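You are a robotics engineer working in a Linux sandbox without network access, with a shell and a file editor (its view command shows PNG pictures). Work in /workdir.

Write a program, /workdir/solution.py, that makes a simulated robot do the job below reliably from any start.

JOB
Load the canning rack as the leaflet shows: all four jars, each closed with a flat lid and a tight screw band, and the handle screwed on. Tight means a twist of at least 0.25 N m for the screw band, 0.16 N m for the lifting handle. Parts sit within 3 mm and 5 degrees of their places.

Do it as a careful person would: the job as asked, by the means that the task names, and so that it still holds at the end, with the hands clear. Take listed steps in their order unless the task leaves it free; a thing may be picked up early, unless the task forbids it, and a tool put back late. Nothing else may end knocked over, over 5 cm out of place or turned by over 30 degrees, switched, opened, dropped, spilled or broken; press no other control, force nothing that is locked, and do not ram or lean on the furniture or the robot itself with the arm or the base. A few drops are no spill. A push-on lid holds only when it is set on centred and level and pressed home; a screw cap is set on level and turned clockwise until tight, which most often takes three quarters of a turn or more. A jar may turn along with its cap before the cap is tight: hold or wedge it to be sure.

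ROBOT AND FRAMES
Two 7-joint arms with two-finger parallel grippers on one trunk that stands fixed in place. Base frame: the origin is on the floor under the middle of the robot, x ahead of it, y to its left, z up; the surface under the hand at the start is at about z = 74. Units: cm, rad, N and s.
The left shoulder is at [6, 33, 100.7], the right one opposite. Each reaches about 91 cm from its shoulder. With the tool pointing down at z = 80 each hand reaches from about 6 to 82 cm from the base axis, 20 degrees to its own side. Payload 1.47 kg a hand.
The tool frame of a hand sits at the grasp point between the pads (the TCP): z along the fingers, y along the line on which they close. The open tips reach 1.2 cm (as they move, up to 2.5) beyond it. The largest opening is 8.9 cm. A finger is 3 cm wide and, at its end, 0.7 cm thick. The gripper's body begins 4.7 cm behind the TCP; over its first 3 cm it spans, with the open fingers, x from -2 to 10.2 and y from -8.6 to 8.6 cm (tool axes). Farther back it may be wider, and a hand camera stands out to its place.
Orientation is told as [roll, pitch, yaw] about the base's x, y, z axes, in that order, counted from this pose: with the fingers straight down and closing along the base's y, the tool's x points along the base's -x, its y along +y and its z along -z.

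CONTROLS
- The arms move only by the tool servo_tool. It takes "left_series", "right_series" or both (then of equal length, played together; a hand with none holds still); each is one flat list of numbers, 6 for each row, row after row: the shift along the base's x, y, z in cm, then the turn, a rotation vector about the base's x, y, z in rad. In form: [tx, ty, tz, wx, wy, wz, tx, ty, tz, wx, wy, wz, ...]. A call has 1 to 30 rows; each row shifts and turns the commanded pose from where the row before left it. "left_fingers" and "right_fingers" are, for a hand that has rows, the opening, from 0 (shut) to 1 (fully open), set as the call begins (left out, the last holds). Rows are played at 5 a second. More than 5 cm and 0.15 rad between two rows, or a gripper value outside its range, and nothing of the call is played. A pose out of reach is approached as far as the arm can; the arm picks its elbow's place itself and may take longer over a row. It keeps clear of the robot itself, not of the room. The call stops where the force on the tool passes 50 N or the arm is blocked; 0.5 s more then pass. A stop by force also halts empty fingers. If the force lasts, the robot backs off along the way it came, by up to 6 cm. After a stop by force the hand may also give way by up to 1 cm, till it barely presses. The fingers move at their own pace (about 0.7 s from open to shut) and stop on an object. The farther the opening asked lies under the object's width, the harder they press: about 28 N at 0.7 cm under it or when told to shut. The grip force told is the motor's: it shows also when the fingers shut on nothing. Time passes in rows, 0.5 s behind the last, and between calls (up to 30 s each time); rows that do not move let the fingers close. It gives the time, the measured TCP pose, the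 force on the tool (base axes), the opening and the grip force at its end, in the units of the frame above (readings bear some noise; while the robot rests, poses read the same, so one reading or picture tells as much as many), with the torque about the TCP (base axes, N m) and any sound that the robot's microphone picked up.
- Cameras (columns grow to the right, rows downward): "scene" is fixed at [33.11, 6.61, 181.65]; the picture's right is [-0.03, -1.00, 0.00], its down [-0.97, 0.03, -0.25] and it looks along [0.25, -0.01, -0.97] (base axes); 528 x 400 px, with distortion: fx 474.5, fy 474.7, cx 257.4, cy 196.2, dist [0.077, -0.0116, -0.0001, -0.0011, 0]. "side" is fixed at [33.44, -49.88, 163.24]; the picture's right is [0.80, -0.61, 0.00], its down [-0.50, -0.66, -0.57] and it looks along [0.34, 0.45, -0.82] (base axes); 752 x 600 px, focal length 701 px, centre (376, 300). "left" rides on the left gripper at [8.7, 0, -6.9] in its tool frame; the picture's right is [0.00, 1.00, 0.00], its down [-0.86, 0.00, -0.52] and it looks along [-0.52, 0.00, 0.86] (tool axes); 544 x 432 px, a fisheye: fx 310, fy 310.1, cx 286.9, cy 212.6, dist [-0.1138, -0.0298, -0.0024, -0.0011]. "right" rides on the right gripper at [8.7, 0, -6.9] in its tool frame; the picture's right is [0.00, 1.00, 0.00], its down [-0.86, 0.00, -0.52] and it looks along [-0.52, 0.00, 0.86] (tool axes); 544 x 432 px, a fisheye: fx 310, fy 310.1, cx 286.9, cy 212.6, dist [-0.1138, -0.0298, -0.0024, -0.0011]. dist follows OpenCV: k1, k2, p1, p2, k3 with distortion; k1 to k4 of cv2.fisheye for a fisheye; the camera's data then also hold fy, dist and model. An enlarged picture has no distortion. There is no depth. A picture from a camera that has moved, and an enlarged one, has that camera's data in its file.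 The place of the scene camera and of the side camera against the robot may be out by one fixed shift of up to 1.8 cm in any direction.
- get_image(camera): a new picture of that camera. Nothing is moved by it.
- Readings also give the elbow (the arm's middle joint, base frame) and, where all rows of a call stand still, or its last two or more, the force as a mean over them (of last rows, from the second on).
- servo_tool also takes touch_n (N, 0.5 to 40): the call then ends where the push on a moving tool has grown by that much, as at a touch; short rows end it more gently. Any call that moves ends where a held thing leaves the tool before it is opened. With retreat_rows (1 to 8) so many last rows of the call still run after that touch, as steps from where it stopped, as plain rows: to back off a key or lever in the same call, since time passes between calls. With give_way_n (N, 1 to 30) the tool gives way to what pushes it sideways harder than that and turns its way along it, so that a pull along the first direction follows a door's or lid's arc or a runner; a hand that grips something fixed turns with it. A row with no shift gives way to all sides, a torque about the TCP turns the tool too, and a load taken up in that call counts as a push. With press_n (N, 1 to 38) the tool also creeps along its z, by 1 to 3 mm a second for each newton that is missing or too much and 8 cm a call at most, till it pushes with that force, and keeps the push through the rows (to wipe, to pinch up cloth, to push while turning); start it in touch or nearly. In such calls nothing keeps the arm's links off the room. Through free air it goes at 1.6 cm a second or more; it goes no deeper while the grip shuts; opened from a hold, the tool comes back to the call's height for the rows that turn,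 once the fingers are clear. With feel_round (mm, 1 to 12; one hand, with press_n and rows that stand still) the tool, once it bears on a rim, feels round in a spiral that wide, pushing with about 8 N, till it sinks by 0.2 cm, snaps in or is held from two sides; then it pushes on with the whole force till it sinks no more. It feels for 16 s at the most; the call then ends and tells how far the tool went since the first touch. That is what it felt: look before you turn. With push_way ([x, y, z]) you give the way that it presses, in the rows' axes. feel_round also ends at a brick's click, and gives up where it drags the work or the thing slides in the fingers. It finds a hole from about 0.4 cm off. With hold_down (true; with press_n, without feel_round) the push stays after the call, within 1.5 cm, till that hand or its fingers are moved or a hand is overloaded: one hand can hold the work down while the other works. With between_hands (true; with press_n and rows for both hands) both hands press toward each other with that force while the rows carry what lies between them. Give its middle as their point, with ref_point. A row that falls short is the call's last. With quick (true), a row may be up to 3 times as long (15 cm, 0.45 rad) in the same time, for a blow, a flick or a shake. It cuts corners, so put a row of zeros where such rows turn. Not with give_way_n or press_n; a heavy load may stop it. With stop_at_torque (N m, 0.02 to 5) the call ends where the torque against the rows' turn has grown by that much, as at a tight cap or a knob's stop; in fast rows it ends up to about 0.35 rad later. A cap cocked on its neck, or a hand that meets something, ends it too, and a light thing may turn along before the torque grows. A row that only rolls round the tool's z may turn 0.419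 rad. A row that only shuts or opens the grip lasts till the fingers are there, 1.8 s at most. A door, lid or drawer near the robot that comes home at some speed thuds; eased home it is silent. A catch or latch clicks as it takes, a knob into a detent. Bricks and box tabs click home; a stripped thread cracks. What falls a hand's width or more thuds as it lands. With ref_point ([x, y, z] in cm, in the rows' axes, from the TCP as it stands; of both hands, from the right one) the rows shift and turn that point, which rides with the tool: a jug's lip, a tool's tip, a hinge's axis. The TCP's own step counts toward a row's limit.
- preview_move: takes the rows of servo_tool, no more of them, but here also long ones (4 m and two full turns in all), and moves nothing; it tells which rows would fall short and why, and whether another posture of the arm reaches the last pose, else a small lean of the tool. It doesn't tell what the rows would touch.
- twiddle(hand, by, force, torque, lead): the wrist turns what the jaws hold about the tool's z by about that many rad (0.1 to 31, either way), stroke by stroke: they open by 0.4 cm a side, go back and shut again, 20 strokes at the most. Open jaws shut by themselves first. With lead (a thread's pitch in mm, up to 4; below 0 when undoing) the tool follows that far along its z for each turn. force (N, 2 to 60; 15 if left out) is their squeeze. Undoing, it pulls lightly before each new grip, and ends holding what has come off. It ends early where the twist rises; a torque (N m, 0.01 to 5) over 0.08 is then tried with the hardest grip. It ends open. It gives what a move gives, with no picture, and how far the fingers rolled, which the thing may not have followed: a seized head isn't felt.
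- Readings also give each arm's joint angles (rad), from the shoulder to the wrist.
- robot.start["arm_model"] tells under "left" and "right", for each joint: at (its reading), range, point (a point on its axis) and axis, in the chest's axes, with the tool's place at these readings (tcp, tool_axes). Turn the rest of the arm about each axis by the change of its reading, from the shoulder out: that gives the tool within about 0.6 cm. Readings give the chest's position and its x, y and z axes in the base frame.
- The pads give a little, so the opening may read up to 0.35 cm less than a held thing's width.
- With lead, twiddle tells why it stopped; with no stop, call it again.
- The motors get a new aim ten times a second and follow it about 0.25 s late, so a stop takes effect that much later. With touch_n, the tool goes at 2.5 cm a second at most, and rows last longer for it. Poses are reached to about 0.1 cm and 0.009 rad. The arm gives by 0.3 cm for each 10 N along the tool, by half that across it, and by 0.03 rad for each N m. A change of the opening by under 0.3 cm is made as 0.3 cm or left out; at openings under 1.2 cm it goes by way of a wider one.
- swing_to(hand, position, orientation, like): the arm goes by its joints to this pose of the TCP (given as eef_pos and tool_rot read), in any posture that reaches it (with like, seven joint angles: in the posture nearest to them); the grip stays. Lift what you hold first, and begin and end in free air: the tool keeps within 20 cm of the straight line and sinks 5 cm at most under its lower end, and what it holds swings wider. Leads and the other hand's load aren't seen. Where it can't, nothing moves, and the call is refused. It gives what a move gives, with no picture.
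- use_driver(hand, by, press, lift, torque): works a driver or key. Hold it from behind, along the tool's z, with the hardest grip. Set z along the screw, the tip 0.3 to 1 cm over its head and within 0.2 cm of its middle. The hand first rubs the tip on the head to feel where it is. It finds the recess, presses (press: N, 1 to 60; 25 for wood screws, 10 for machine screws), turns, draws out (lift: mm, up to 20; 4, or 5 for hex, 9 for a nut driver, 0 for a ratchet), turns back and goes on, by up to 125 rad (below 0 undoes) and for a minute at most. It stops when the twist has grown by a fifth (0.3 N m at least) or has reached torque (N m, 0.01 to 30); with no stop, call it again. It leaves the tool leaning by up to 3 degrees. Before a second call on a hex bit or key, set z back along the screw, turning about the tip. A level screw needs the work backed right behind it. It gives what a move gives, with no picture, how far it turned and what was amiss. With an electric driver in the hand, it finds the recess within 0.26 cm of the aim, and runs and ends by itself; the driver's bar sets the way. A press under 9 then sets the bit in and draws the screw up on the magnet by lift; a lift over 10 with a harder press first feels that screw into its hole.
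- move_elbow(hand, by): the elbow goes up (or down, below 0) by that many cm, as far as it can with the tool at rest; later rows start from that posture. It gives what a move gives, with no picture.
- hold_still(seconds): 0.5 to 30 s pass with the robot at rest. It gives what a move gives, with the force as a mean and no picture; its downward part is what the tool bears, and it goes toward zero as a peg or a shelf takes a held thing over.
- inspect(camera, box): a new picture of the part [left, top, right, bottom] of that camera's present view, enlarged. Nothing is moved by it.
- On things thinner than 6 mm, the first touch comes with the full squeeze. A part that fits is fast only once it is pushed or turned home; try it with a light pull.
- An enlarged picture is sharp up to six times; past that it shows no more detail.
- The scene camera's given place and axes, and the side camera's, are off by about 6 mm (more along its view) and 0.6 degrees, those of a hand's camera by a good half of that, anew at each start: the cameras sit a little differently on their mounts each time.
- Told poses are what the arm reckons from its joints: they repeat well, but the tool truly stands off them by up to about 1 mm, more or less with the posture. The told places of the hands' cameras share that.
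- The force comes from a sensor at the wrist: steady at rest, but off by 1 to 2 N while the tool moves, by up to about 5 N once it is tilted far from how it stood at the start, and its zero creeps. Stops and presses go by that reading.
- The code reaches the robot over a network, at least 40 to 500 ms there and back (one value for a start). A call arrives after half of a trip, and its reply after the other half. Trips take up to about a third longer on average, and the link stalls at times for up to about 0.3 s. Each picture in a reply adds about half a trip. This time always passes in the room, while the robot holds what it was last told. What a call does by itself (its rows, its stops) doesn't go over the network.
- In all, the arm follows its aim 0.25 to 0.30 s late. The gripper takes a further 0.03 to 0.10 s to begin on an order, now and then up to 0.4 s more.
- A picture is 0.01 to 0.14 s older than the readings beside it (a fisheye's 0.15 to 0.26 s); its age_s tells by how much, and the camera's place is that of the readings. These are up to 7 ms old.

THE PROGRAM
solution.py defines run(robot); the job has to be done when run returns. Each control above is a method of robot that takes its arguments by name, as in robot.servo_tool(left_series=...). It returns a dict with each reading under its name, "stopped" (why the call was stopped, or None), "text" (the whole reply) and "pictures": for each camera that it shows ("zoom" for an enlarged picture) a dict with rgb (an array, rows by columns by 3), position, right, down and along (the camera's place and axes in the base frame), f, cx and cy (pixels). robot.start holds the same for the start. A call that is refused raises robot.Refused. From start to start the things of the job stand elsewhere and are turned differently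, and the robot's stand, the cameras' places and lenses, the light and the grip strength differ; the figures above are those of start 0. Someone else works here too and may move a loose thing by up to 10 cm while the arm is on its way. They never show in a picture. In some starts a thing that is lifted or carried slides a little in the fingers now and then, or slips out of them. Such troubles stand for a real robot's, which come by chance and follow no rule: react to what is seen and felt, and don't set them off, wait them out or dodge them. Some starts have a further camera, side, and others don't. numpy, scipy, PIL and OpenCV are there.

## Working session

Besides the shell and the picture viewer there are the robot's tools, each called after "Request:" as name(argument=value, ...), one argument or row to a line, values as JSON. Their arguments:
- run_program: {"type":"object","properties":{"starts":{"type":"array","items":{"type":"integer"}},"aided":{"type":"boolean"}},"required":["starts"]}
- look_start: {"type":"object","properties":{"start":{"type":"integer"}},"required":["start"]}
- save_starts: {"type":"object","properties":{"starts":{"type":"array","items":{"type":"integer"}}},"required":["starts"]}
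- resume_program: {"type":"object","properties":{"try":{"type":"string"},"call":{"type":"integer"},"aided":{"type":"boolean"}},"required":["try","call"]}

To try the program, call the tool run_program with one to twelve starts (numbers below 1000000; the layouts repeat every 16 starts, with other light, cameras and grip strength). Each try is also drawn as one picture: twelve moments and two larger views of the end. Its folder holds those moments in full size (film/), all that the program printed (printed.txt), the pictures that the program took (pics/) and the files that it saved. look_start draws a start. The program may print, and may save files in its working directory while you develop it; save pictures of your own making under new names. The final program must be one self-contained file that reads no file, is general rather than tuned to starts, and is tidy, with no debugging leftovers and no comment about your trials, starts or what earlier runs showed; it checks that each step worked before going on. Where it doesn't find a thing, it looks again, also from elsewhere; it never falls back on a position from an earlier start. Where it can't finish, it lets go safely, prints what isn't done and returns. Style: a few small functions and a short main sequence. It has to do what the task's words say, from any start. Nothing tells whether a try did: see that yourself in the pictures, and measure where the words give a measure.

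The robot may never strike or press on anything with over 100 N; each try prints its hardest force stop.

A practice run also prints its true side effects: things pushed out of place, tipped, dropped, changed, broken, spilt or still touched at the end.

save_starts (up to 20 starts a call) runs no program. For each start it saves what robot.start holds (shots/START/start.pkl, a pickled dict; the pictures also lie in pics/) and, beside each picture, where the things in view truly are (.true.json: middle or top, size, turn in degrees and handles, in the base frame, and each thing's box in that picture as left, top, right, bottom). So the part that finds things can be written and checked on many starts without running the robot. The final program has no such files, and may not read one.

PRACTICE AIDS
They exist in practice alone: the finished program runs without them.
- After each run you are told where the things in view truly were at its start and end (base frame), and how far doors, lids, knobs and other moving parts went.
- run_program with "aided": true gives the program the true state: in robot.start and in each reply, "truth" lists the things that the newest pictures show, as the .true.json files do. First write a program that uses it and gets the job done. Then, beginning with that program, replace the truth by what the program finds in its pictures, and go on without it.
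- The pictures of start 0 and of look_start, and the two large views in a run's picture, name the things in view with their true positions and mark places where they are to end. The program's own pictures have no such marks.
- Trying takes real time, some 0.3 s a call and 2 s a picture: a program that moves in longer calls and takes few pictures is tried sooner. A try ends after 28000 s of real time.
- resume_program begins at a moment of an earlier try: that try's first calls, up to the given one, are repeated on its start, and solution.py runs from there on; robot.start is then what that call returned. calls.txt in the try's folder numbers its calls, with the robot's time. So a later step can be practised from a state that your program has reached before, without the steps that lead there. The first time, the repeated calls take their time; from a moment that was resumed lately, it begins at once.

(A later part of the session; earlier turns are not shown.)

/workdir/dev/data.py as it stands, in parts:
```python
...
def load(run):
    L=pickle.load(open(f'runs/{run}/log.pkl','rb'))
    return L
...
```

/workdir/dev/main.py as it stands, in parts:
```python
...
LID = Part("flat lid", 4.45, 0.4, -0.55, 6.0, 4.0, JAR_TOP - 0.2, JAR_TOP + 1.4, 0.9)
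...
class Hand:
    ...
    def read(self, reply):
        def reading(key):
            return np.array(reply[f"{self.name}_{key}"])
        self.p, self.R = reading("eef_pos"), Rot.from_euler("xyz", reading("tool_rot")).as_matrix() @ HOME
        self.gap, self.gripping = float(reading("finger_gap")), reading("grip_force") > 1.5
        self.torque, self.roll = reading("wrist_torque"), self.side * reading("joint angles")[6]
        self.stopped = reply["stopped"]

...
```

```bash
cd /workdir && ls runs/033_start64 && head -c 14000 runs/033_start64/trace.txt | tail -c 9000
```

```text
calls.txt
film
film.png
log.pkl
pics
printed.txt
solution.py
trace.txt
.07]
      . 42 servo l [] [75.43  4.86 83.24] [-0.    0.44  2.75] F [ 0.3  0.4 -1.7] T [-0.06  0.05 -0.03] 5.58 27.8 
      . 43 servo l ['touch_n'] [75.36  4.8  80.5 ] [-0.    0.44  2.75] F [ 0.2  0.2 -1.7] T [-0.05  0.04 -0.02] 5.58 27.9 stopped in row 16 (left hand): the force on the tool changed
  = 43 seat  left JAR 3 [-2.48 -0.06  4.94] 0.450 -> True 
      . 44 servo l ['left_fingers'] [75.4   4.78 83.51] [-0.    0.44  2.75] F [0.7 0.2 0.2] T [-0.03  0.1  -0.04] 6.87 0.1 
      . 45 servo l ['left_fingers'] [70.87  6.72 87.43] [0.01 0.46 2.76] F [ 0.1  0.5 -0.3] T [-0.08  0.   -0.03] 7.41 0.0 
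      pic 15 46 left
  = 46 find_rack   -> True err [0.03 0.15] -0.5
  = 46 find   JAR [75.24  4.89 74.9 ] -> [75.36  4.88 74.9 ] err [0.06 0.08 0.  ]
  = 46 place  left JAR 3 [-2.48 -0.06  4.94] 0.450 -> True 
  = 46 install  JAR 3 -> None 
>> 46 install  JAR 1
      . 47 servo l ['left_fingers'] [81.8  33.7  87.55] [-0.    0.44 -3.13] F [-0.1 -0.2  0.1] T [ 0.01 -0.01  0.01] 7.41 0.1 
      pic 16 48 left
  = 48 find   JAR [86.63 33.72 74.  ] -> [86.85 34.03 74.  ] err [0.05 0.03 0.  ]
      . 49 servo l [] [86.88 34.03 84.14] [ 0.    0.45 -3.13] F [ 0.4 -0.3 -0.1] T [0.02 0.04 0.  ] 7.41 0.0 
      . 50 servo l ['touch_n'] [86.83 34.03 79.58] [ 0.    0.45 -3.13] F [ 0.3  0.  -0.3] T [ 0.    0.01 -0.01] 7.41 0.1 
      . 51 servo l ['left_fingers'] [86.86 33.99 79.6 ] [ 0.    0.45 -3.13] F [ 0.7  0.2 -0.2] T [-0.02 -0.03 -0.03] 5.58 27.6 
  = 51 grip  left JAR [86.85 34.03 74.  ] 0.009 0.450 -> True 
  = 51 pick  left JAR [86.63 33.72 74.  ] 0.450 -> [-2.46 -0.    5.03] 
      . 52 servo l [] [63.87 11.67 83.25] [-0.    0.44  2.78] F [ 0.4  0.2 -1.8] T [-0.03  0.06 -0.03] 5.58 27.2 
      pic 17 53 left
  = 53 find_rack   0.200 -> True err [0.13 0.21] -0.4
  = 53 held_place  JAR [63.81 11.71 77.65] -> [63.84 11.78 77.76] err [0.04 0.08 0.06]
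      . 54 servo l [] [63.94 11.59 83.26] [-0.    0.45  2.79] F [ 0.2  0.2 -2. ] T [-0.05  0.02 -0.04] 5.58 27.8 
      . 55 servo l ['touch_n'] [63.96 11.57 80.47] [0.   0.45 2.79] F [ 0.  -0.3 -0.1] T [-0.05  0.06  0.  ] 5.58 27.5 stopped in row 16 (left hand): the force on the tool changed
  = 55 seat  left JAR 1 [-2.41 -0.07  4.93] 0.450 -> True 
      . 56 servo l ['left_fingers'] [63.88 11.58 83.47] [0.   0.45 2.79] F [ 0.2  0.6 -0.2] T [-0.1   0.02 -0.04] 6.87 0.1 
      . 57 servo l ['left_fingers'] [59.44 13.39 87.54] [0.   0.45 2.79] F [0.5 0.1 0.4] T [ 0.    0.1  -0.03] 7.41 0.1 
      pic 18 58 left
  = 58 find_rack   -> True err [ 0.13 -0.01] -0.5
  = 58 find   JAR [63.92 11.56 74.9 ] -> [63.95 11.66 74.9 ] err [0.05 0.06 0.  ]
  = 58 place  left JAR 1 [-2.41 -0.07  4.93] 0.450 -> True 
  = 58 install  JAR 1 -> None 
>> 58 install  JAR 0
      . 59 servo l ['left_fingers'] [74.97 45.28 87.54] [ 0.    0.45 -2.97] F [0.  0.  0.1] T [-0.01 -0.01 -0.01] 7.41 0.0 
      pic 19 60 left
  = 60 find   JAR [79.79 46.1  74.  ] -> [79.88 46.56 74.  ] err [0.08 0.06 0.  ]
      . 61 servo l [] [79.95 46.54 84.14] [-0.    0.45 -2.97] F [ 0.2 -0.1 -0.2] T [ 0.   -0.01 -0.01] 7.41 0.1 
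      . 62 servo l ['touch_n'] [79.83 46.56 79.62] [-0.    0.45 -2.97] F [0.2 0.  0. ] T [-0.01  0.03  0.  ] 7.41 0.1 
      . 63 servo l ['left_fingers'] [79.83 46.55 79.64] [-0.    0.45 -2.97] F [ 0.4  0.1 -0.1] T [-0.03  0.02 -0.02] 5.58 27.5 
  = 63 grip  left JAR [79.88 46.56 74.  ] 0.176 0.450 -> True 
  = 63 pick  left JAR [79.79 46.1  74.  ] 0.450 -> [-2.42  0.    5.09] 
      . 64 servo l [] [72.96 13.85 83.29] [0.   0.45 2.87] F [ 0.2  0.2 -2.1] T [-0.03  0.01 -0.03] 5.58 27.7 
      pic 20 65 left
  = 65 find_rack   0.200 -> True err [0.03 0.03] -0.4
  = 65 held_place  JAR [72.97 13.85 77.65] -> [72.99 13.91 77.72] err [0.09 0.11 0.12]
      . 66 servo l [] [72.89 13.9  83.22] [0.   0.45 2.87] F [ 0.   0.2 -2. ] T [-0.04 -0.01 -0.03] 5.58 27.8 
      . 67 servo l ['touch_n'] [72.9  13.93 80.54] [0.   0.45 2.87] F [ 0.3  0.  -1.3] T [ 0.    0.05 -0.01] 5.58 27.7 stopped in row 17 (left hand): the force on the tool changed
  = 67 seat  left JAR 0 [-2.39 -0.07  5.02] 0.450 -> True 
      . 68 servo l ['left_fingers'] [72.82 13.94 83.5 ] [0.   0.45 2.87] F [ 0.6  0.2 -0.2] T [-0.04  0.05 -0.02] 6.8 0.0 
      . 69 servo l ['left_fingers'] [68.25 15.25 87.55] [-0.    0.45  2.86] F [ 0.4  0.2 -0.1] T [-0.03  0.04 -0.02] 7.41 0.0 
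      pic 21 70 left
  = 70 find_rack   -> True err [ 0.07 -0.03] -0.5
  = 70 find   JAR [72.93 13.88 74.9 ] -> [72.94 13.94 74.9 ] err [0.04 0.04 0.  ]
  = 70 place  left JAR 0 [-2.39 -0.07  5.02] 0.450 -> True 
  = 70 install  JAR 0 -> None 
>> 70 install  LID 2
      . 71 servo l ['left_fingers'] [47.67  3.87 87.46] [0.   0.45 2.53] F [0.3 0.4 0.2] T [-0.05  0.05 -0.04] 5.98 0.0 
      pic 22 72 left
  = 72 find   LID [51.62  1.07 76.  ] -> [52.13  1.03 76.  ] err [ 0.13  0.03 -0.  ]
      . 73 servo l [] [52.14  1.   79.99] [0.   0.46 2.53] F [0.4 0.3 0.2] T [-0.05  0.05 -0.03] 5.98 0.0 
      . 74 servo l ['touch_n'] [52.01  1.12 78.21] [-0.    0.45  2.53] F [0.  0.3 0.3] T [-0.04  0.   -0.02] 5.98 0.1 
      . 75 servo l ['left_fingers'] [52.    1.12 78.23] [-0.    0.45  2.53] F [0.3 0.3 0.6] T [-0.05  0.05 -0.03] 4.45 17.9 
  = 75 grip  left LID [52.13  1.03 76.  ] -0.610 0.450 -> True 
  = 75 pick  left LID [51.62  1.07 76.  ] 0.450 -> [-0.82  0.    2.08] 
      . 76 servo l [] [60.9   5.16 85.15] [0.   0.45 2.67] F [ 0.3  0.1 -0.2] T [-0.04  0.03 -0.02] 4.45 17.9 
      pic 23 77 left
  = 77 find_rack   0.200 -> True err [0.12 0.09] -0.4
  = 77 find   JAR [66.26  2.58 74.9 ] -> [66.24  2.59 74.9 ] err [ 0.04  0.09 -0.  ]
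  = 77 held_place  LID [61.05  5.08 82.92] -> [60.99  5.26 82.92] err [-0.01  0.16  0.02]
      . 78 servo l [] [66.14  2.52 85.07] [0.   0.45 2.67] F [ 0.5  0.1 -0.2] T [-0.03  0.05 -0.02] 4.45 18.0 
      . 79 servo l ['touch_n'] [66.18  2.46 84.13] [0.   0.45 2.67] F [0.6 0.3 0.5] T [-0.03  0.06 -0.03] 4.45 18.2 stopped in row 7 (left hand): the force on the tool changed 
  = 79 seat  left LID 2 [-0.94 -0.13  2.02] 0.450 -> True 
      . 80 servo l ['left_fingers'] [66.14  2.5  87.09] [0.   0.45 2.67] F [0.  0.2 0. ] T [-0.02  0.   -0.01] 5.71 0.2 
      . 81 servo l ['left_fingers'] [61.95  4.81 87.45] [-0.01  0.45  2.67] F [ 0.2  0.3 -0.2] T [-0.05  0.02 -0.03] 6.05 0.1 
      pic 24 82 left
  = 82 find_rack   -> True err [0.13 0.05] -0.5
  = 82 find   LID [66.26  2.54 81.3 ] -> [66.27  2.45 81.3 ] err [ 0.07  0.05 -0.  ]
  = 82 place  left LID 2 [-0.94 -0.13  2.02] 0.450 -> True 
  = 82 install  LID 2 -> None 
>> 82 install  LID 3
      . 83 servo l ['left_fingers'] [48.13 12.28 87.55] [0.01 0.45 2.42] F [-0.4  0.5 -0.1] T [-0.09 -0.05  0.  ] 6.05 0.0 
      pic 25 84 left
  = 84 find   LID [51.72  9.1  76.  ] -> [52.06  9.01 76.  ] err [ 0.06  0.01 -0.  ]
      . 85 servo l [] [52.01  9.08 80.  ] [-0.01  0.45  2.4 ] F [ 0.1 -0.1  0.3] T [0.01 0.01 0.  ] 6.05 0.0 
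      . 86 servo l ['touch_n'] [52.05  9.   78.23] [0.   0.45 2.42] F [0.4 0.1 0.4] T [-0.02  0.05 -0.04] 6.05 0.0 
      . 87 servo l ['left_fingers'] [52.03  9.02 78.23] [0.   0.45 2.42] F [-0.1  0.2  0.2] T [-0.04 -0.02 -0.01] 4.49 18.6 
  = 87 grip  left LID [52.06  9.01 76.  ] -0.731 0.450 -> True 
  = 87 pick  left LID [51.72  9.1  76.  ] 0.450 -> [-0.94 -0.    2.02] 
      . 88 servo l [] [69.97  7.05 85.05] [-0.    0.45  2.75] F [-0.1  0.1  0.1] T [-0.02 -0.03  0.  ] 4.49 18.6 
      pic 26 89 left
  = 89 find_rack   0.200 -> True err [0.07 0.07] -0.5
  = 89 find   JAR [75.29  4.91 74.9 ] -> [75.36  4.89 74.9 ] err [0.06 0.09 0.  ]
  = 89 held_place  LID [70.    7.04 82.82] -> [70.06  7.14 82.82] err [ 0.16  0.04 -0.08]
      . 90 servo l [] [75.21  4.73 85.21] [-0.    0.45  2.76] F [ 0.  -0.1  0.1] T [ 0.01 -0.01  0.  ] 4.49 18.2 
      . 91 servo l ['touch_n'] [75.22  4.81 84.09] [-0.    0.45  2.76] F [-0.3  0.1  0.4] T [ 0.02 -0.03  0.  ] 4.49 18.7 stopped in row 8 (left hand): the force on the tool changed 
  = 91 seat  left LID 3 [-0.93 -0.12  2.03] 0.450 -> True 
      . 92 servo l ['left_fingers'] [75.23  4.81 87.11] [-0.    0.45  2.76] F [ 0.2  0.5 -0.1] T [-0.07  0.02 -0.05] 5.75 0.1 
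      . 93 servo l ['left_fingers'] [70.76  6.76 87.45] [-0.    0.45  2.76] F [0.4 0.3 0. ] T [-0.05  0.03 -0.02] 6.09 0.0 
      pic 27 94 left
  = 94 find_rack   -> True err [0.06 0.04] -0.5
  = 94 find   LID [75.28  4.88 81.3 ] -> [75.74  4.4  81.3 ] err [ 0.04  0.   -0.1 ]
  = 94 place  left LID 3 [-0.93 -0.12  2.03] 0.450 -> False 
      . 95 servo l ['left_fingers'] [71.31  6.18 87.51] [-0.    0.45  2.76] F [-0.1  0.3 -0.2] T [-0.05 -0.02 -0.02] 6.09 0.0 
      pic 28 96 left
  = 96 find   LID [75.74  4.4  81.3 ] -> [75.69  4.41 81.3 ] err [-0.01  0.01 -0.1 ]
      . 97 servo l [] [75.58  4.42 85.27] [0.   0.45 2.75] F [ 0.1  0.3 -0.1] T [-0.04  0.   -0.02] 6.09 0.0 
      . 98 servo l ['touch_n'] [75.63  4.47 83.54] [-0.    0.45  2.75] F [0.1 0.1 0. ] T [-0.02  0.    0.  ] 6.09 0.1 
      . 99 servo l ['left_fingers'] [75.66  4.5  83.61] [0.   0.45 2.75] F [0.  0.2 2.1] T [0.04 0.   0.  
```

```bash
cd /workdir && cat dev/wrap.py; cat dev/show.py; cat dev/summ.py; cat dev/resume.py; cat dev/pre.py
```

```text
# ================= development wrapper
import pickle, traceback
np.set_printoptions(precision=2, suppress=True, linewidth=200)
LOG = open('trace.txt', 'w')
class Spy:
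    def __init__(s, robot):
        s.r = robot; s.start = dict(robot.start); s.Refused = robot.Refused; s.n = 0; s.log = []; s.state = dict(robot.start); s.truth = None
    def __getattr__(s, name):
        def f(**k):
            r = getattr(s.r, name)(**k); s.n += 1; s.state.update(r)
            h = k.get('hand') or ('left' if 'left_series' in k else 'right')
            if name != 'get_image':
                g = lambda x: np.array(r[h + '_' + x])
                print('      .', s.n, name[:5], h[0], [a for a in k if a not in ('left_series', 'right_series', 'push_way', 'hand', 'position', 'like', 'orientation')], g('eef_pos'), g('tool_rot'), 'F', g('ft_force'), 'T', g('wrist_torque'), g('finger_gap'), g('grip_force'), (r['stopped'] or '')[:60], file=LOG)
            for line in r['text'].split('\n'):
                if any(x in line for x in ('reach', 'heard', 'sound', 'thud', 'click', 'crack', 'left the tool', 'blocked', 'passed', 'joint limit')):
                    print('   !!', s.n, name, line[:200], file=LOG)
            for p in r.get('pictures', {}).values():
                s.truth = r.get('truth')
                q = dict(p, truth=s.truth, n=s.n, cam=k.get('camera'), rgb=cv2.imencode('.png', p['rgb'])[1], mount=[h.mount for h in s.job.hands if h.name == k.get('camera')], rack=s.job.rack)
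                s.log.append(q); print('      pic', len(s.log) - 1, s.n, k.get('camera'), file=LOG)
            return r
        return f
SPY = [None]
def short(a):
    if isinstance(a, Part): return a.name.split()[-1].upper()
    if isinstance(a, Hand): return a.name
    if isinstance(a, (View, Job)) or hasattr(a, '__next__'): return ''
    if isinstance(a, (list, tuple)): return '[' + ' '.join(short(x) for x in a) + ']'
    if isinstance(a, float): return f'{a:.3f}'
    return str(a)
def error(name, a, r):
    T = SPY[0].truth
    if not T or r is None: return ''
    if name in ('find', 'held_place'):
        part = [x for x in a if isinstance(x, Part)][0]
        c = [np.array(t['centre']) - UP * part.height / 2 for t in T if t['name'] == part.name]
        return 'err ' + str(min((r - x for x in c), key=np.linalg.norm)) if c else 'err none'
    if name == 'find_rack':
        c = [t for t in T if t['name'] == 'canning rack']
        return 'err %s %.1f' % ((a[0].rack - c[0]['centre'])[:2], (np.degrees(a[0].yaw) - c[0]['yaw'] + 45) % 90 - 45) if c else ''
    return ''
def traced(f, name):
    def g(*a, **k):
        if name in ('install', 'tighten', 'stand_handle', 'lift_handle', 'set_down'): print('>>', SPY[0].n, name, *map(short, a), file=LOG)
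        r = f(*a, **k); print('  =', SPY[0].n, name, *map(short, a), '->', short(r), error(name, a, r), file=LOG); LOG.flush(); return r
    return g
for name in 'calibrate search find_rack find pick seat place twist lift_handle stand_up stand_handle install tighten set_down grip free_spot'.split():
    setattr(Job, name, traced(getattr(Job, name), name))
held_place = traced(held_place, 'held_place')
def session(robot, body):
    spy = SPY[0] = Spy(robot); job = spy.job = Job(spy)
    try:
        body(job); print('DONE', spy.n); print('DONE', file=LOG)
    except Exception as e:
        print('FAILED', spy.n, repr(e)[:200]); print('FAILED', traceback.format_exc(), file=LOG)
    try:
        [job.withdraw(h) for h in job.hands]; r = spy.get_image(camera='scene')
        for t in r.get('truth') or []: print('END', t, file=LOG)
    finally:
        pickle.dump(spy.log, open('log.pkl', 'wb')); LOG.close()
def run(robot): session(robot, load_rack)
import sys, pickle, cv2, numpy as np
run, cols, sc = sys.argv[1], int(sys.argv[2]), float(sys.argv[3]); idx=[int(a) for a in sys.argv[4:]]
L=pickle.load(open(f'runs/{run}/log.pkl','rb'))
W,H=int(544*sc),int(432*sc); ims=[]
for i in idx:
    im=cv2.imdecode(L[i]['rgb'],1)[...,::-1]; k=min(W/im.shape[1],H/im.shape[0]); im=cv2.resize(im,None,fx=k,fy=k,interpolation=cv2.INTER_AREA if k<1 else cv2.INTER_CUBIC)
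    c=np.zeros((H,W,3),np.uint8); c[:im.shape[0],:im.shape[1]]=im[:H,:W]; cv2.putText(c,str(i),(3,14),0,.5,(0,255,255),1); ims.append(c)
while len(ims)%cols: ims.append(np.zeros_like(ims[0]))
cv2.imwrite('v/a.png',np.vstack([np.hstack(ims[i:i+cols]) for i in range(0,len(ims),cols)]))
import sys,glob,re,ast,numpy as np
for d in sorted(glob.glob(f'runs/{sys.argv[1]}_*'),key=lambda d:int(d.split('start')[1])):
    T=open(d+'/trace.txt').read(); L=T.split('\n')
    tw=[re.search(r'-> (\S+)',l).group(1)[1:4] for l in L if re.match(r'  = \d+ twist',l)]
    ev=[]
    last=''
    for l in L:
        if l.startswith('>>'):
            w=l.split()
            if w[2]=='install': last=w[3][0]+w[4]
            if w[2] in('set_down','lift_handle'): ev.append(w[2][:4]+':'+last)
        if '!!' in l:
            k=[x for x in ('left the tool','reach','thud','click','crack','blocked','passed','joint limit','heard') if x in l]
            ev.append(f"{k[0].split()[0].upper() if k else '?'}@{l.split()[1]}:{last}")
        if 'feel_round' in l: ev.append('feel:'+last)
        if re.match(r'  = \d+ (grip|place|calibrate).*False',l) or re.match(r'  = \d+ find .*-> None',l): ev.append('no'+l.split()[2]+'@'+l.split()[1]+':'+last)
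    E=[ast.literal_eval(l[4:]) for l in L if l.startswith('END')]
    s=''
    if E:
        g=lambda n:[t for t in E if t['name']==n]
        rk=g('canning rack')[0]; c=np.array(rk['centre'][:2]); y=np.radians(rk['yaw'])
        cups=[c+6.63*np.array([np.cos(y+np.pi/4+k*np.pi/2),np.sin(y+np.pi/4+k*np.pi/2)]) for k in range(4)]
        for n,z,pl in (('canning jar',78.2,cups),('flat lid',81.5,cups),('screw band',81.2,cups),('lifting handle',81.6,[c])):
            ts=g(n); e=max([min(np.linalg.norm(np.array(t['centre'][:2])-q) for q in pl) for t in ts]+[0]); dz=max([abs(t['centre'][2]-z) for t in ts]+[0]); ti=max([t['tilt'] for t in ts]+[0])
            s+=f" {len(ts)}:{e:.2f}"+(f" dz{dz:.1f}" if dz>.05 else '')+(f" t{ti}" if ti else '')
    print(d[5:],'DONE' if '\nDONE' in T else 'FAILED',s,'|',*tw,'|',*ev)
# usage: resume.py run call 'body source'  -> solution.py for resume_program
import sys,pickle,numpy as np,re
run,call,body=sys.argv[1],int(sys.argv[2]),sys.argv[3]
L=[p for p in pickle.load(open(f'runs/{run}/log.pkl','rb')) if p['n']<=call]
m={}
for p in L:
    if p['mount']: m[p['cam']]=list(map(float,p['mount'][0]))
S=pickle.load(open('shots/0/start.pkl','rb'))
am={k:{'point':np.array(v['point']).tolist()} for k,v in S['arm_model'].items() if k in('left','right')}
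exec(open('dev/pre.py').read())
yaw=None
for p in L:
    if p['mount'] and np.any(p['mount'][0]):
        g=hole_grid(vw(p),p['rack'])
        if g is not None:
            yaw=(0 if yaw is None else yaw); yaw+=(g[1]-yaw+np.pi/4)%(np.pi/2)-np.pi/4
            if p['n']>40: break
src=open('dev/main.py').read()+open('dev/wrap.py').read()+f'''
def body(job):
    for h in job.hands: h.mount=np.array({m}[h.name]); h.parked=h.p[2]>100
    job.rack=np.array({list(map(float,L[-1]['rack']))}); job.yaw={yaw}
{body}
class R2:
    def __init__(s,r):
        s.r=r; s.Refused=r.Refused; s.start=dict(r.hold_still(seconds=0.5)); s.start['arm_model']={am}; s.start['pictures']={{'scene':0}}
    def __getattr__(s,n): return getattr(s.r,n)
def run(robot): session(R2(robot),body)
'''
open('solution.py','w').write(src)
import sys,time; sys.path.insert(0,'dev')
from data import *
_src=open('dev/main.py').read()
_src=_src.replace("    if score[node] < score[second]","    hole_grid.info=(len(holes),good.sum(),score[node],score[second],np.sort(abs(steps-nodes[node]))[-2:])\n    if score[node] < score[second]")
exec(_src)
P={p.name:p for p in (JAR,LID,BAND,HANDLE)}
def vw(p): return View(dec(p),p['mount'][0] if p.get('mount') else STILL)
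```

```bash
cd /workdir && grep -n "" runs/033_start64/trace.txt | sed -n '/= 94 place/,+75p' | cut -d: -f2- | cut -c1-190; python3 dev/show.py 033_start64 3 0.9 26 27 28 29 30 31
```

```text
  = 94 place  left LID 3 [-0.93 -0.12  2.03] 0.450 -> False 
      . 95 servo l ['left_fingers'] [71.31  6.18 87.51] [-0.    0.45  2.76] F [-0.1  0.3 -0.2] T [-0.05 -0.02 -0.02] 6.09 0.0 
      pic 28 96 left
  = 96 find   LID [75.74  4.4  81.3 ] -> [75.69  4.41 81.3 ] err [-0.01  0.01 -0.1 ]
      . 97 servo l [] [75.58  4.42 85.27] [0.   0.45 2.75] F [ 0.1  0.3 -0.1] T [-0.04  0.   -0.02] 6.09 0.0 
      . 98 servo l ['touch_n'] [75.63  4.47 83.54] [-0.    0.45  2.75] F [0.1 0.1 0. ] T [-0.02  0.    0.  ] 6.09 0.1 
      . 99 servo l ['left_fingers'] [75.66  4.5  83.61] [0.   0.45 2.75] F [0.  0.2 2.1] T [0.04 0.   0.  ] 4.49 16.0 
  = 99 grip  left LID [75.69  4.41 81.3 ] -0.389 0.450 -> True 
  = 99 pick  left LID [75.74  4.4  81.3 ] 0.450 -> [-0.96  0.    2.1 ] 
      . 100 servo l [] [69.86  7.   85.18] [0.   0.45 2.76] F [ 0.8 -0.2 -0.3] T [-0.03 -0.01  0.  ] 4.49 16.8 
      pic 29 101 left
  = 101 find_rack   0.200 -> True err [0.06 0.03] -0.5
  = 101 find   JAR [75.28  4.87 74.9 ] -> None 
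      . 102 servo l [] [69.89  7.09 85.52] [-0.    0.45  2.76] F [-1.1  0.8  3.2] T [0.03 0.02 0.01] 4.49 16.6 
      pic 30 103 left
  = 103 find_rack   0.200 -> True err [0.07 0.04] -0.5
  = 103 find   JAR [75.28  4.87 74.9 ] -> None 
      . 104 servo l [] [69.92  7.02 85.  ] [0.01 0.45 2.76] F [ 0.1  0.3 -2. ] T [-0.03  0.04 -0.03] 4.49 16.4 
      pic 31 105 left
  = 105 find_rack   0.200 -> True err [0.05 0.01] -0.5
  = 105 find   JAR [75.26  4.85 74.9 ] -> None 
      . 106 servo l [] [69.79  7.07 85.46] [-0.    0.45  2.75] F [-0.8  0.4  3.1] T [-0.08 -0.02 -0.05] 4.49 17.1 
      pic 32 107 left
  = 107 find_rack   0.200 -> True err [0.05 0.07] -0.5
  = 107 find   JAR [75.26  4.9  74.9 ] -> None 
  = 107 seat  left LID 3 [-0.96  0.    2.1 ] 0.450 -> False 
>> 107 set_down  left LID [-0.96  0.    2.1 ] 0.450 left
  = 107 free_spot  [69.79  7.07 85.46] left left -> [58. 32. 74.] 
      . 108 servo l [] [59.18 29.57 86.21] [0.   0.45 3.09] F [0.4 0.3 0.3] T [-0.03  0.05 -0.02] 4.05 0.2 stopped in row 11 (left hand): the held thing left the tool;
   !! 108 servo_tool stopped in row 11 (left hand): the held thing left the tool; the commanded pose is now the measured one
      . 109 servo l ['left_fingers'] [59.17 29.59 89.09] [0.   0.45 3.09] F [ 0.2  0.1 -0.3] T [-0.02 -0.01 -0.01] 5.75 0.0 
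  = 109 set_down  left LID [-0.96  0.    2.1 ] 0.450 left -> None 
      . 110 servo l ['left_fingers'] [70.77  6.67 87.48] [-0.    0.45  2.76] F [ 0.4  0.4 -0.1] T [-0.05  0.06 -0.05] 6.05 0.0 
      pic 33 111 left
  = 111 find_rack   -> True err [0.09 0.28] 0.2
  = 111 place  left LID 3 [-0.96  0.    2.1 ] 0.450 -> False 
      . 112 servo l ['left_fingers'] [54.46 29.92 87.5 ] [0.   0.45 3.07] F [ 0.3  0.  -0.4] T [-0.02  0.   -0.01] 6.05 0.0 
      pic 34 113 left
  = 113 find   LID [59.24 29.56 74.  ] -> None 
  = 113 pick  left LID [59.24 29.56 74.  ] 0.450 -> None 
      . 114 servo l ['left_fingers'] [47.66 18.45 87.51] [-0.01  0.45  2.81] F [ 0.2  0.  -0.4] T [-0.02  0.   -0.01] 6.05 0.0 
      pic 35 115 left
  = 115 find   LID [52.27 16.95 76.  ] -> [52.08 17.11 76.  ] err [ 0.08  0.11 -0.  ]
      . 116 servo l [] [52.01 17.19 79.92] [0.   0.45 2.81] F [ 0.2 -0.1  0. ] T [0.01 0.02 0.  ] 6.05 0.0 
      . 117 servo l ['touch_n'] [52.04 17.16 78.29] [0.   0.45 2.81] F [ 0.3  0.  -0.1] T [-0.01  0.03 -0.01] 6.05 0.1 
      . 118 servo l ['left_fingers'] [52.01 17.16 78.3 ] [0.   0.45 2.81] F [0.3 0.  0. ] T [ 0.    0.04 -0.02] 4.49 15.8 
  = 118 grip  left LID [52.08 17.11 76.  ] -0.334 0.450 -> True 
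  = 118 pick  left LID [52.27 16.95 76.  ] 0.450 -> [-0.93  0.    2.1 ] 
      . 119 servo l [] [70.73 19.07 85.2 ] [-0.    0.45  2.93] F [ 0.1  0.  -0.3] T [ 0.   -0.01  0.  ] 4.49 16.7 
      pic 36 120 left
  = 120 find_rack   0.200 -> True err [0.04 0.12] 0.1
  = 120 find   JAR [76.37 17.74 74.9 ] -> None 
      . 121 servo l [] [70.65 18.94 85.21] [-0.    0.45  2.93] F [ 0.1 -0.1 -0.1] T [0.02 0.   0.  ] 4.49 16.3 
      pic 37 122 left
  = 122 find_rack   0.200 -> True err [0.07 0.13] 0.2
  = 122 find   JAR [76.4  17.75 74.9 ] -> None 
      . 123 servo l [] [70.57 19.02 85.16] [-0.    0.45  2.94] F [-0.2  0.1  0. ] T [-0.02 -0.04 -0.01] 4.49 16.0 
      pic 38 124 left
  = 124 find_rack   0.200 -> True err [0.06 0.15] 0.2
  = 124 find   JAR [76.39 17.77 74.9 ] -> None 
      . 125 servo l [] [70.66 19.01 85.21] [-0.    0.45  2.93] F [ 0.1 -0.1 -0.1] T [ 0.01 -0.02  0.  ] 4.49 16.5 
      pic 39 126 left
  = 126 find_rack   0.200 -> True err [0.07 0.13] 0.2
  = 126 find   JAR [76.4  17.75 74.9 ] -> None 
  = 126 seat  left LID 3 [-0.93  0.    2.1 ] 0.450 -> False 
>> 126 set_down  left LID [-0.93  0.    2.1 ] 0.450 left
  = 126 free_spot  [70.66 19.01 85.21] left left -> [58. 34. 74.] 
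      . 127 servo l [] [57.96 34.02 77.81] [ 0.    0.45 -3.12] F [ 0.2 -0.1 -0.3] T [0.   0.01 0.01] 4.49 16.2 
      . 128 servo l ['touch_n'] [57.94 33.98 76.8 ] [ 0.    0.45 -3.12] F [-0.1 -0.2  0. ] T [ 0.01 -0.02  0.  ] 4.49 15.9 stopped in row 7 (left hand): the force on the tool changed 
      . 129 servo l ['left_fingers'] [57.94 33.99 79.77] [ 0.    0.45 -3.12] F [ 0.2 -0.2 -0.2] T [0.02 0.01 0.01] 5.75 0.0 
  = 129 set_down  left LID [-0.93  0.    2.1 ] 0.450 left -> None 
      . 130 servo l ['left_fingers'] [71.66 18.7  87.52] [0.01 0.45 2.93] F [ 0.2 -0.1  0. ] T [0.   0.01 0.  ] 6.09 0.0 
      pic 40 131 left
  = 131 find_rack   -> True err [0.08 0.17] 0.2
  = 131 place  left LID 3 [-0.93  0.    2.1 ] 0.450 -> False 
      . 132 servo l ['left_fingers'] [53.2  33.93 87.51] [ 0.    0.45 -3.12] F [ 0.1 -0.1 -0.1] T [0. 0. 0.] 6.09 0.1 
```

View /workdir/v/a.png

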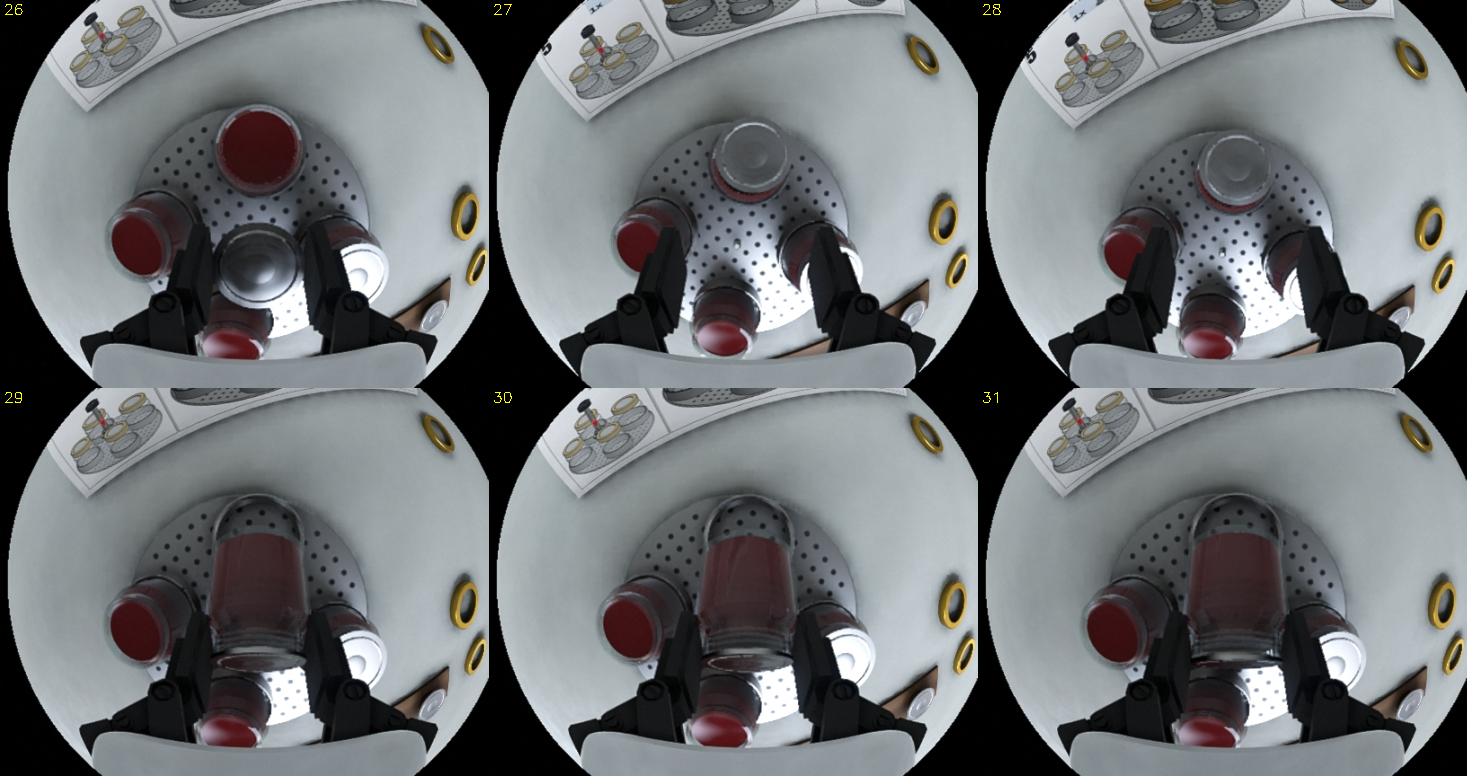

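```bash
cd /workdir && cat > dev/lidstat.py <<'E'
import sys,glob,re,pickle,numpy as np
np.set_printoptions(precision=2,suppress=True,linewidth=200)
rows=[]
for d in sorted(sum([glob.glob(f'runs/{a}_*') for a in sys.argv[1:]],[])):
    try: L=pickle.load(open(d+'/log.pkl','rb'))
    except Exception: continue
    T=open(d+'/trace.txt').read().split('\n')
    byn={p['n']:p for p in L}
    for i,l in enumerate(T):
        m=re.match(r'  = (\d+) seat  (\w+) LID (\d) \[(.*?)\] (\S+) -> True',l)
        if not m: continue
        n=int(m.group(1)); a=byn.get(n-2); b=byn.get(n+3)
        if a is None or b is None or not a['truth']: continue
        low=T[i-1]; v=re.findall(r'\[([-\d. ]+)\]',low); p=np.array(v[0].split(),float); rot=np.array(v[1].split(),float); F=np.array(v[2].split(),float)
        held=max([t for t in a['truth'] if t['name']=='flat lid'],key=lambda t:t['centre'][2])
        lid=min([t for t in b['truth'] if t['name']=='flat lid'],key=lambda t:np.linalg.norm(np.array(t['centre'][:2])-p[:2]))
        jar=min([t for t in b['truth'] if t['name']=='canning jar'],key=lambda t:np.linalg.norm(np.array(t['centre'][:2])-p[:2]))
        off=(np.array(lid['centre'])-jar['centre']); h=rot[2]+np.pi
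        o=np.array([off[0]*np.cos(h)+off[1]*np.sin(h),-off[0]*np.sin(h)+off[1]*np.cos(h)])
        rows.append((np.hypot(*o),d[5:],n,o,lid['tilt'],lid['centre'][2],held['tilt'],m.group(4),m.group(5),p[2],low.split(']')[-1][:12]))
rows.sort(key=lambda r:-r[0])
print(len(rows),np.percentile([r[0] for r in rows],[50,75,90,95,99]), np.mean([r[3] for r in rows],0), np.percentile([r[6] for r in rows],[50,75,90,95,99,100]))
for r in rows[:22]: print('%.2f'%r[0],*r[1:])
E
python3 dev/lidstat.py 02 024 025 026 027 028 029 030 033; ls runs | cut -d_ -f1 | uniq -c | tail -15
```

```text
150 [0.1  0.1  0.14 0.14 0.26] [-0.02  0.  ] [1. 1. 2. 2. 2. 2.]
0.57 033_start64 91 [ 0.52 -0.22] 6 81.6 1 -0.93 -0.12  2.03 0.450 84.09  4.49 18.7 s
0.30 033_start77 108 [-0.28  0.09] 3 81.6 1 -0.94  0.05  2.07 0.450 83.92  4.48 18.0 s
0.22 028_start23 123 [-0.22  0.03] 4 81.6 0 -0.94  0.05  2.02 0.450 84.13  4.4 16.1 st
0.22 030_start33 107 [-0.22 -0.03] 4 81.6 1 -0.89  0.03  2.04 0.450 84.04  4.45 18.2 s
0.20 033_start73 84 [ 0.19 -0.07] 0 81.5 0 -1.09 -0.07  1.97 0.450 84.11  4.53 18.5 s
0.14 027_start5 111 [0.13 0.05] 0 81.5 0 -0.91  0.02  1.97 0.450 84.18  4.43 18.0 s
0.14 030_start37 135 [-0.04  0.13] 0 81.5 2 -0.97  0.01  2.06 0.450 84.19  4.45 18.2 s
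0.14 033_start75 84 [-0.12 -0.07] 0 81.5 1 -0.93  0.09  2.04 0.450 84.15  4.49 18.2 s
0.14 030_start44 97 [-0.13 -0.06] 0 81.5 1 -0.74  0.04  2.22 0.450 84.09  4.45 17.9 s
0.14 030_start44 123 [-0.13  0.05] 0 81.5 1 -0.95 -0.    2.01 0.450 83.95  4.49 17.9 s
0.14 033_start79 79 [-0.13  0.06] 0 81.5 1 -0.92 -0.05  2.09 0.450 84.19  4.44 18.2 s
0.14 028_start19 81 [-0.13  0.05] 0 81.5 1 -0.92 -0.02  2.11 0.450 84.18  4.43 18.3 s
0.14 028_start23 111 [-0.14  0.04] 0 81.5 1 -0.96  0.1   1.97 0.450 84.05  4.52 16.4 s
0.14 030_start33 119 [-0.14 -0.04] 0 81.5 1 -0.89  0.05  1.99 0.450 83.96  4.51 18.0 s
0.14 027_start3 93 [-0.13  0.05] 0 81.5 1 -0.87  0.06  2.09 0.450 84.14  4.39 18.6 s
0.14 028_start19 105 [-0.06 -0.13] 0 81.5 1 -0.95 -0.    2.12 0.450 84.25  4.46 18.4 s
0.10 028_start3 80 [-0.09 -0.04] 0 81.5 2 -0.95  0.06  2.11 0.450 84.13  4.44 18.0 s
0.10 030_start37 106 [-0.09  0.03] 0 81.5 1 -0.91  0.05  2.01 0.450 84.12  4.48 18.0 s
0.10 028_start11 84 [-0.1   0.03] 0 81.5 0 -0.95  0.08  2.09 0.450 84.0  4.49 17.9 s
0.10 028_start11 120 [-0.09  0.04] 0 81.5 1 -0.59  0.05  2.12 0.450 83.95  4.49 16.8 s
0.10 028_start14 120 [-0.09 -0.04] 0 81.5 0 -0.93 -0.01  2.06 0.450 84.05  4.44 18.3 s
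0.10 028_start2 110 [-0.09 -0.04] 0 81.5 1 -0.97  0.15  2.02 0.450 84.11  4.44 17.2 s
      1 019
      1 020
      4 021
      4 022
     12 023
      1 024
      1 025
      1 026
      4 027
     12 028
      1 029
     12 030
      6 031
      1 032
     12 033
```

```bash
cd /workdir && grep -n "" runs/033_start69/trace.txt | sed -n '/>> 2[0-9] install/,+32p' | cut -d: -f2- | cut -c1-200; grep END runs/033_start69/trace.txt | grep -E "jar|rack"; cat runs/033_start69/printed.txt | head; python3 dev/show.py 033_start69 3 0.9 9 10 11 12 13 14
```

```text
>> 22 install  JAR 3
      . 23 servo l ['left_fingers'] [71.26 18.24 87.46] [0.   0.55 2.92] F [0.  0.1 0.1] T [-0.03  0.01 -0.02] 7.4 0.1 
      pic 10 24 left
  = 24 find   JAR [74.97 17.43 74.  ] -> [74.94 17.25 74.  ] err [-0.16  0.05  0.  ]
      . 25 servo l [] [74.72 17.34 84.22] [0.   0.55 2.92] F [0.2 0.2 0.2] T [-0.04  0.02 -0.01] 7.4 0.1 
      . 26 servo l ['touch_n'] [74.75 17.3  79.55] [0.   0.55 2.92] F [-0.1 -0.1  0.2] T [-0.01 -0.01  0.  ] 7.4 0.1 
      . 27 servo l ['left_fingers'] [74.72 17.3  79.54] [0.   0.56 2.92] F [0.1 0.1 0.3] T [-0.03  0.01 -0.01] 5.6 28.1 
  = 27 grip  left JAR [74.94 17.25 74.  ] -0.222 0.550 -> True 
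  = 27 pick  left JAR [74.97 17.43 74.  ] 0.550 -> [-2.72 -0.    4.83] 
      . 28 servo l [] [74.77  3.51 83.29] [-0.    0.55  2.75] F [ 0.3  0.2 -0.2] T [-0.06 -0.01 -0.03] 0.0 17.3 stopped in row 7 (left hand): the held thing left the tool; 
   !! 28 servo_tool stopped in row 7 (left hand): the held thing left the tool; the commanded pose is now the measured one
  = 28 seat  left JAR 3 [-2.72 -0.    4.83] 0.550 -> False 
      . 29 servo l ['left_fingers'] [74.73  3.56 86.23] [-0.    0.55  2.75] F [0.1 0.1 0. ] T [-0.03  0.   -0.01] 6.84 0.0 
      . 30 servo l ['left_fingers'] [71.77 -9.51 87.52] [-0.    0.55  2.57] F [0.  0.1 0.2] T [-0.04 -0.01  0.  ] 7.44 0.0 
      pic 11 31 left
  = 31 find_rack   -> True err [-0.09  0.06] 0.6
  = 31 find   JAR [ 74.88 -11.44  74.9 ] -> None 
      . 32 servo l ['left_fingers'] [71.7  -9.33 92.52] [0.   0.55 2.57] F [ 0.   0.3 -0.1] T [-0.09 -0.02  0.  ] 7.44 0.1 
      pic 12 33 left
  = 33 find_rack   -> True err [-0.11  0.07] 0.5
  = 33 find   JAR [ 74.86 -11.44  74.9 ] -> None 
  = 33 place  left JAR 3 [-2.72 -0.    4.83] 0.550 -> False 
      . 34 servo l [] [66.69 -6.08 99.02] [0.   0.55 2.57] F [ 0.   0.  -0.2] T [-0.04 -0.02  0.  ] 7.44 0.1 
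      . 35 swing l [] [ 41.97  48.02 105.99] [ 0.    0.46 -2.84] F [0.3 0.3 0. ] T [-0.04  0.02 -0.02] 7.44 0.1 
      pic 13 36 scene
  = 36 search  JAR  -> [[64.89 29.81 74.  ] [60.06 16.71 74.  ] [39.01 -5.48 74.  ]] 
      . 37 servo r ['right_fingers'] [56.48 13.55 87.45] [ 0.    0.45 -2.39] F [-0.1 -1.   0.8] T [0.12 0.03 0.06] 7.4 0.1 
      pic 14 38 right
  = 38 find   JAR [60.06 16.71 74.  ] -> [60.24 16.25 74.  ] err [-0.06 -0.05  0.  ]
      . 39 servo r [] [60.22 16.23 84.21] [ 0.01  0.45 -2.4 ] F [ 0.  -0.7  0.8] T [0.08 0.03 0.05] 7.4 0.1 
      . 40 servo r ['touch_n'] [60.23 16.24 79.51] [-0.    0.45 -2.4 ] F [-0.3 -0.6  0.6] T [ 0.08 -0.02  0.03] 7.4 0.0 
      . 41 servo r ['right_fingers'] [60.21 16.28 79.55] [-0.    0.45 -2.4 ] F [-0.2 -0.8  0.5] T [ 0.13 -0.02  0.05] 5.6 28.0 
  = 41 grip  right JAR [60.24 16.25 74.  ] 0.744 0.450 -> True 
END {'name': 'canning rack', 'centre': [70.4, -6.7, 75.4], 'size': [20.4, 20.4, 2.9], 'yaw': -2.0, 'tilt': 0, 'foot_top_z': [74.0, 76.9]}
END {'name': 'canning jar', 'centre': [75.0, -11.4, 78.2], 'size': [5.6, 5.6, 6.6], 'yaw': 41.0, 'tilt': 0, 'foot_top_z': [74.9, 81.5]}
END {'name': 'canning jar', 'centre': [75.2, -2.1, 78.2], 'size': [5.6, 5.6, 6.6], 'yaw': 75.0, 'tilt': 0, 'foot_top_z': [74.9, 81.5]}
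END {'name': 'canning jar', 'centre': [65.6, -11.2, 78.2], 'size': [5.6, 5.6, 6.6], 'yaw': 120.0, 'tilt': 0, 'foot_top_z': [74.9, 81.5]}
END {'name': 'canning jar', 'centre': [74.7, 4.7, 77.0], 'size': [5.6, 5.6, 6.6], 'yaw': -10.0, 'tilt': 86, 'foot_top_z': [73.4, 80.5]}
FAILED 105 Trouble('no canning jar was found')
```

View /workdir/v/a.png

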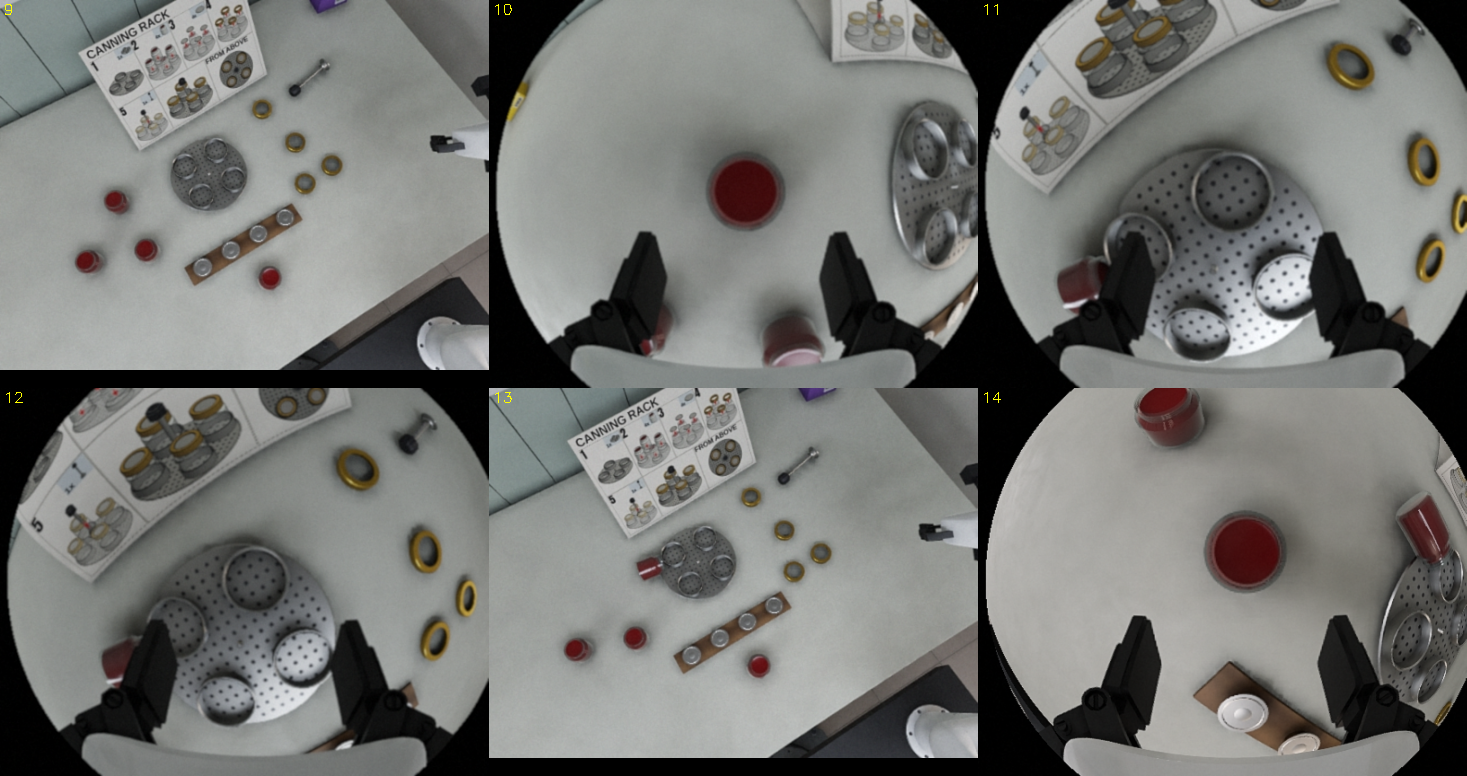

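```bash
cd /workdir && for b in 023 027 028 030 033; do python3 dev/summ.py $b 2>/dev/null | grep -E "LEFT|THUD" | sed -e 's/|.*|/|/' | awk '{printf "%s %s ", $1,$2; for(i=3;i<=NF;i++) if ($i ~ /LEFT|THUD/) printf "%s ", $i; print ""}'; done; python3 dev/summ.py 033 | cut -c1-260
```

```text
027_start3 FAILED LEFT@52:J0 
028_start12 FAILED LEFT@56:J1 
028_start23 DONE LEFT@28:J3 
030_start37 DONE LEFT@531:H0 
033_start64 FAILED LEFT@108:L3 
033_start65 DONE THUD@548:H0 LEFT@548:H0 
033_start69 FAILED LEFT@28:J3 
033_start71 DONE THUD@538:H0 LEFT@538:H0 
033_start73 DONE LEFT@417:H0 
033_start64 FAILED  4:8.46 dz0.8 t46 4:25.22 dz7.3 4:33.90 dz6.5 1:54.61 dz5.9 t92 | | noplace@94:L3 nofind@101:L3 nofind@103:L3 nofind@105:L3 nofind@107:L3 set_:L3 LEFT@108:L3 noplace@111:L3 nofind@113:L3 nofind@120:L3 nofind@122:L3 nofind@124:L3 nofind@126:L
033_start65 DONE  4:0.09 4:0.18 4:0.09 1:0.00 | .36 .28 .37 .36 .02 .29 .37 .28 | nofind@542:H0 lift:H0 THUD@548:H0 LEFT@548:H0 nofind@553:H0 lift:H0
033_start66 DONE  4:0.19 4:0.19 4:0.19 1:0.00 | .39 .40 .29 .41 .41 .28 | feel:J2 feel:J0 feel:J1 nofind@400:H0 lift:H0
033_start67 DONE  4:0.18 4:0.21 4:0.18 1:0.00 | .36 .36 .40 .40 .27 | nofind@346:H0 lift:H0
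033_start68 DONE  4:0.16 4:0.17 4:0.16 1:0.00 | .39 .34 .37 .32 .27 | nofind@353:H0 lift:H0
033_start69 FAILED  4:6.90 dz1.2 t86 4:18.12 dz5.3 4:26.72 dz6.5 1:39.29 dz5.9 t92 | | LEFT@28:J3 nofind@31:J3 nofind@33:J3 noplace@33:J3
033_start70 FAILED  4:0.16 4:0.26 4:0.16 1:47.16 dz5.9 t92 | .23 .34 .27 .47 .32 .38 | nofind@440:H0 lift:H0 nofind@452:H0 lift:H0 nofind@464:H0 lift:H0 nofind@476:H0 lift:H0 nofind@488:H0 lift:H0 nofind@500:H0 lift:H0 nofind@512:H0 lift:H0 nofind@524:H0 lift:
033_start71 DONE  4:0.20 4:0.15 4:0.20 1:0.00 | .27 .35 .44 .20 .34 .30 .31 .33 .29 | feel:J2 feel:J1 nofind@532:H0 lift:H0 THUD@538:H0 LEFT@538:H0 nofind@543:H0 nofind@550:H0 nofind@556:H0 nofind@558:H0 lift:H0
033_start73 DONE  4:0.09 4:0.12 4:0.09 1:0.00 | .42 .29 .37 .34 .35 .29 | feel:J2 feel:J3 feel:J1 nofind@411:H0 lift:H0 LEFT@417:H0 nofind@422:H0 nofind@428:H0 lift:H0 nofind@442:H0 nofind@451:H0 nofind@462:H0 nofind@468:H0 nofind@473:H0 lift:H0
033_start75 DONE  4:0.12 4:0.15 4:0.12 1:0.00 | .33 .38 .23 .37 .38 .36 | feel:J1 nofind@390:H0 lift:H0
033_start77 DONE  4:0.13 4:0.21 4:0.13 1:0.00 | .29 .42 .36 .15 .32 .24 .28 .35 .28 | feel:J1 nofind@544:H0 lift:H0 feel:H0 feel:H0 feel:H0 feel:H0 set_:H0 noplace@585:H0
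033_start79 DONE  4:0.17 4:0.19 4:0.17 1:0.00 | .30 .41 .40 .37 .31 .37 .34 | nofind@441:H0 lift:H0
```

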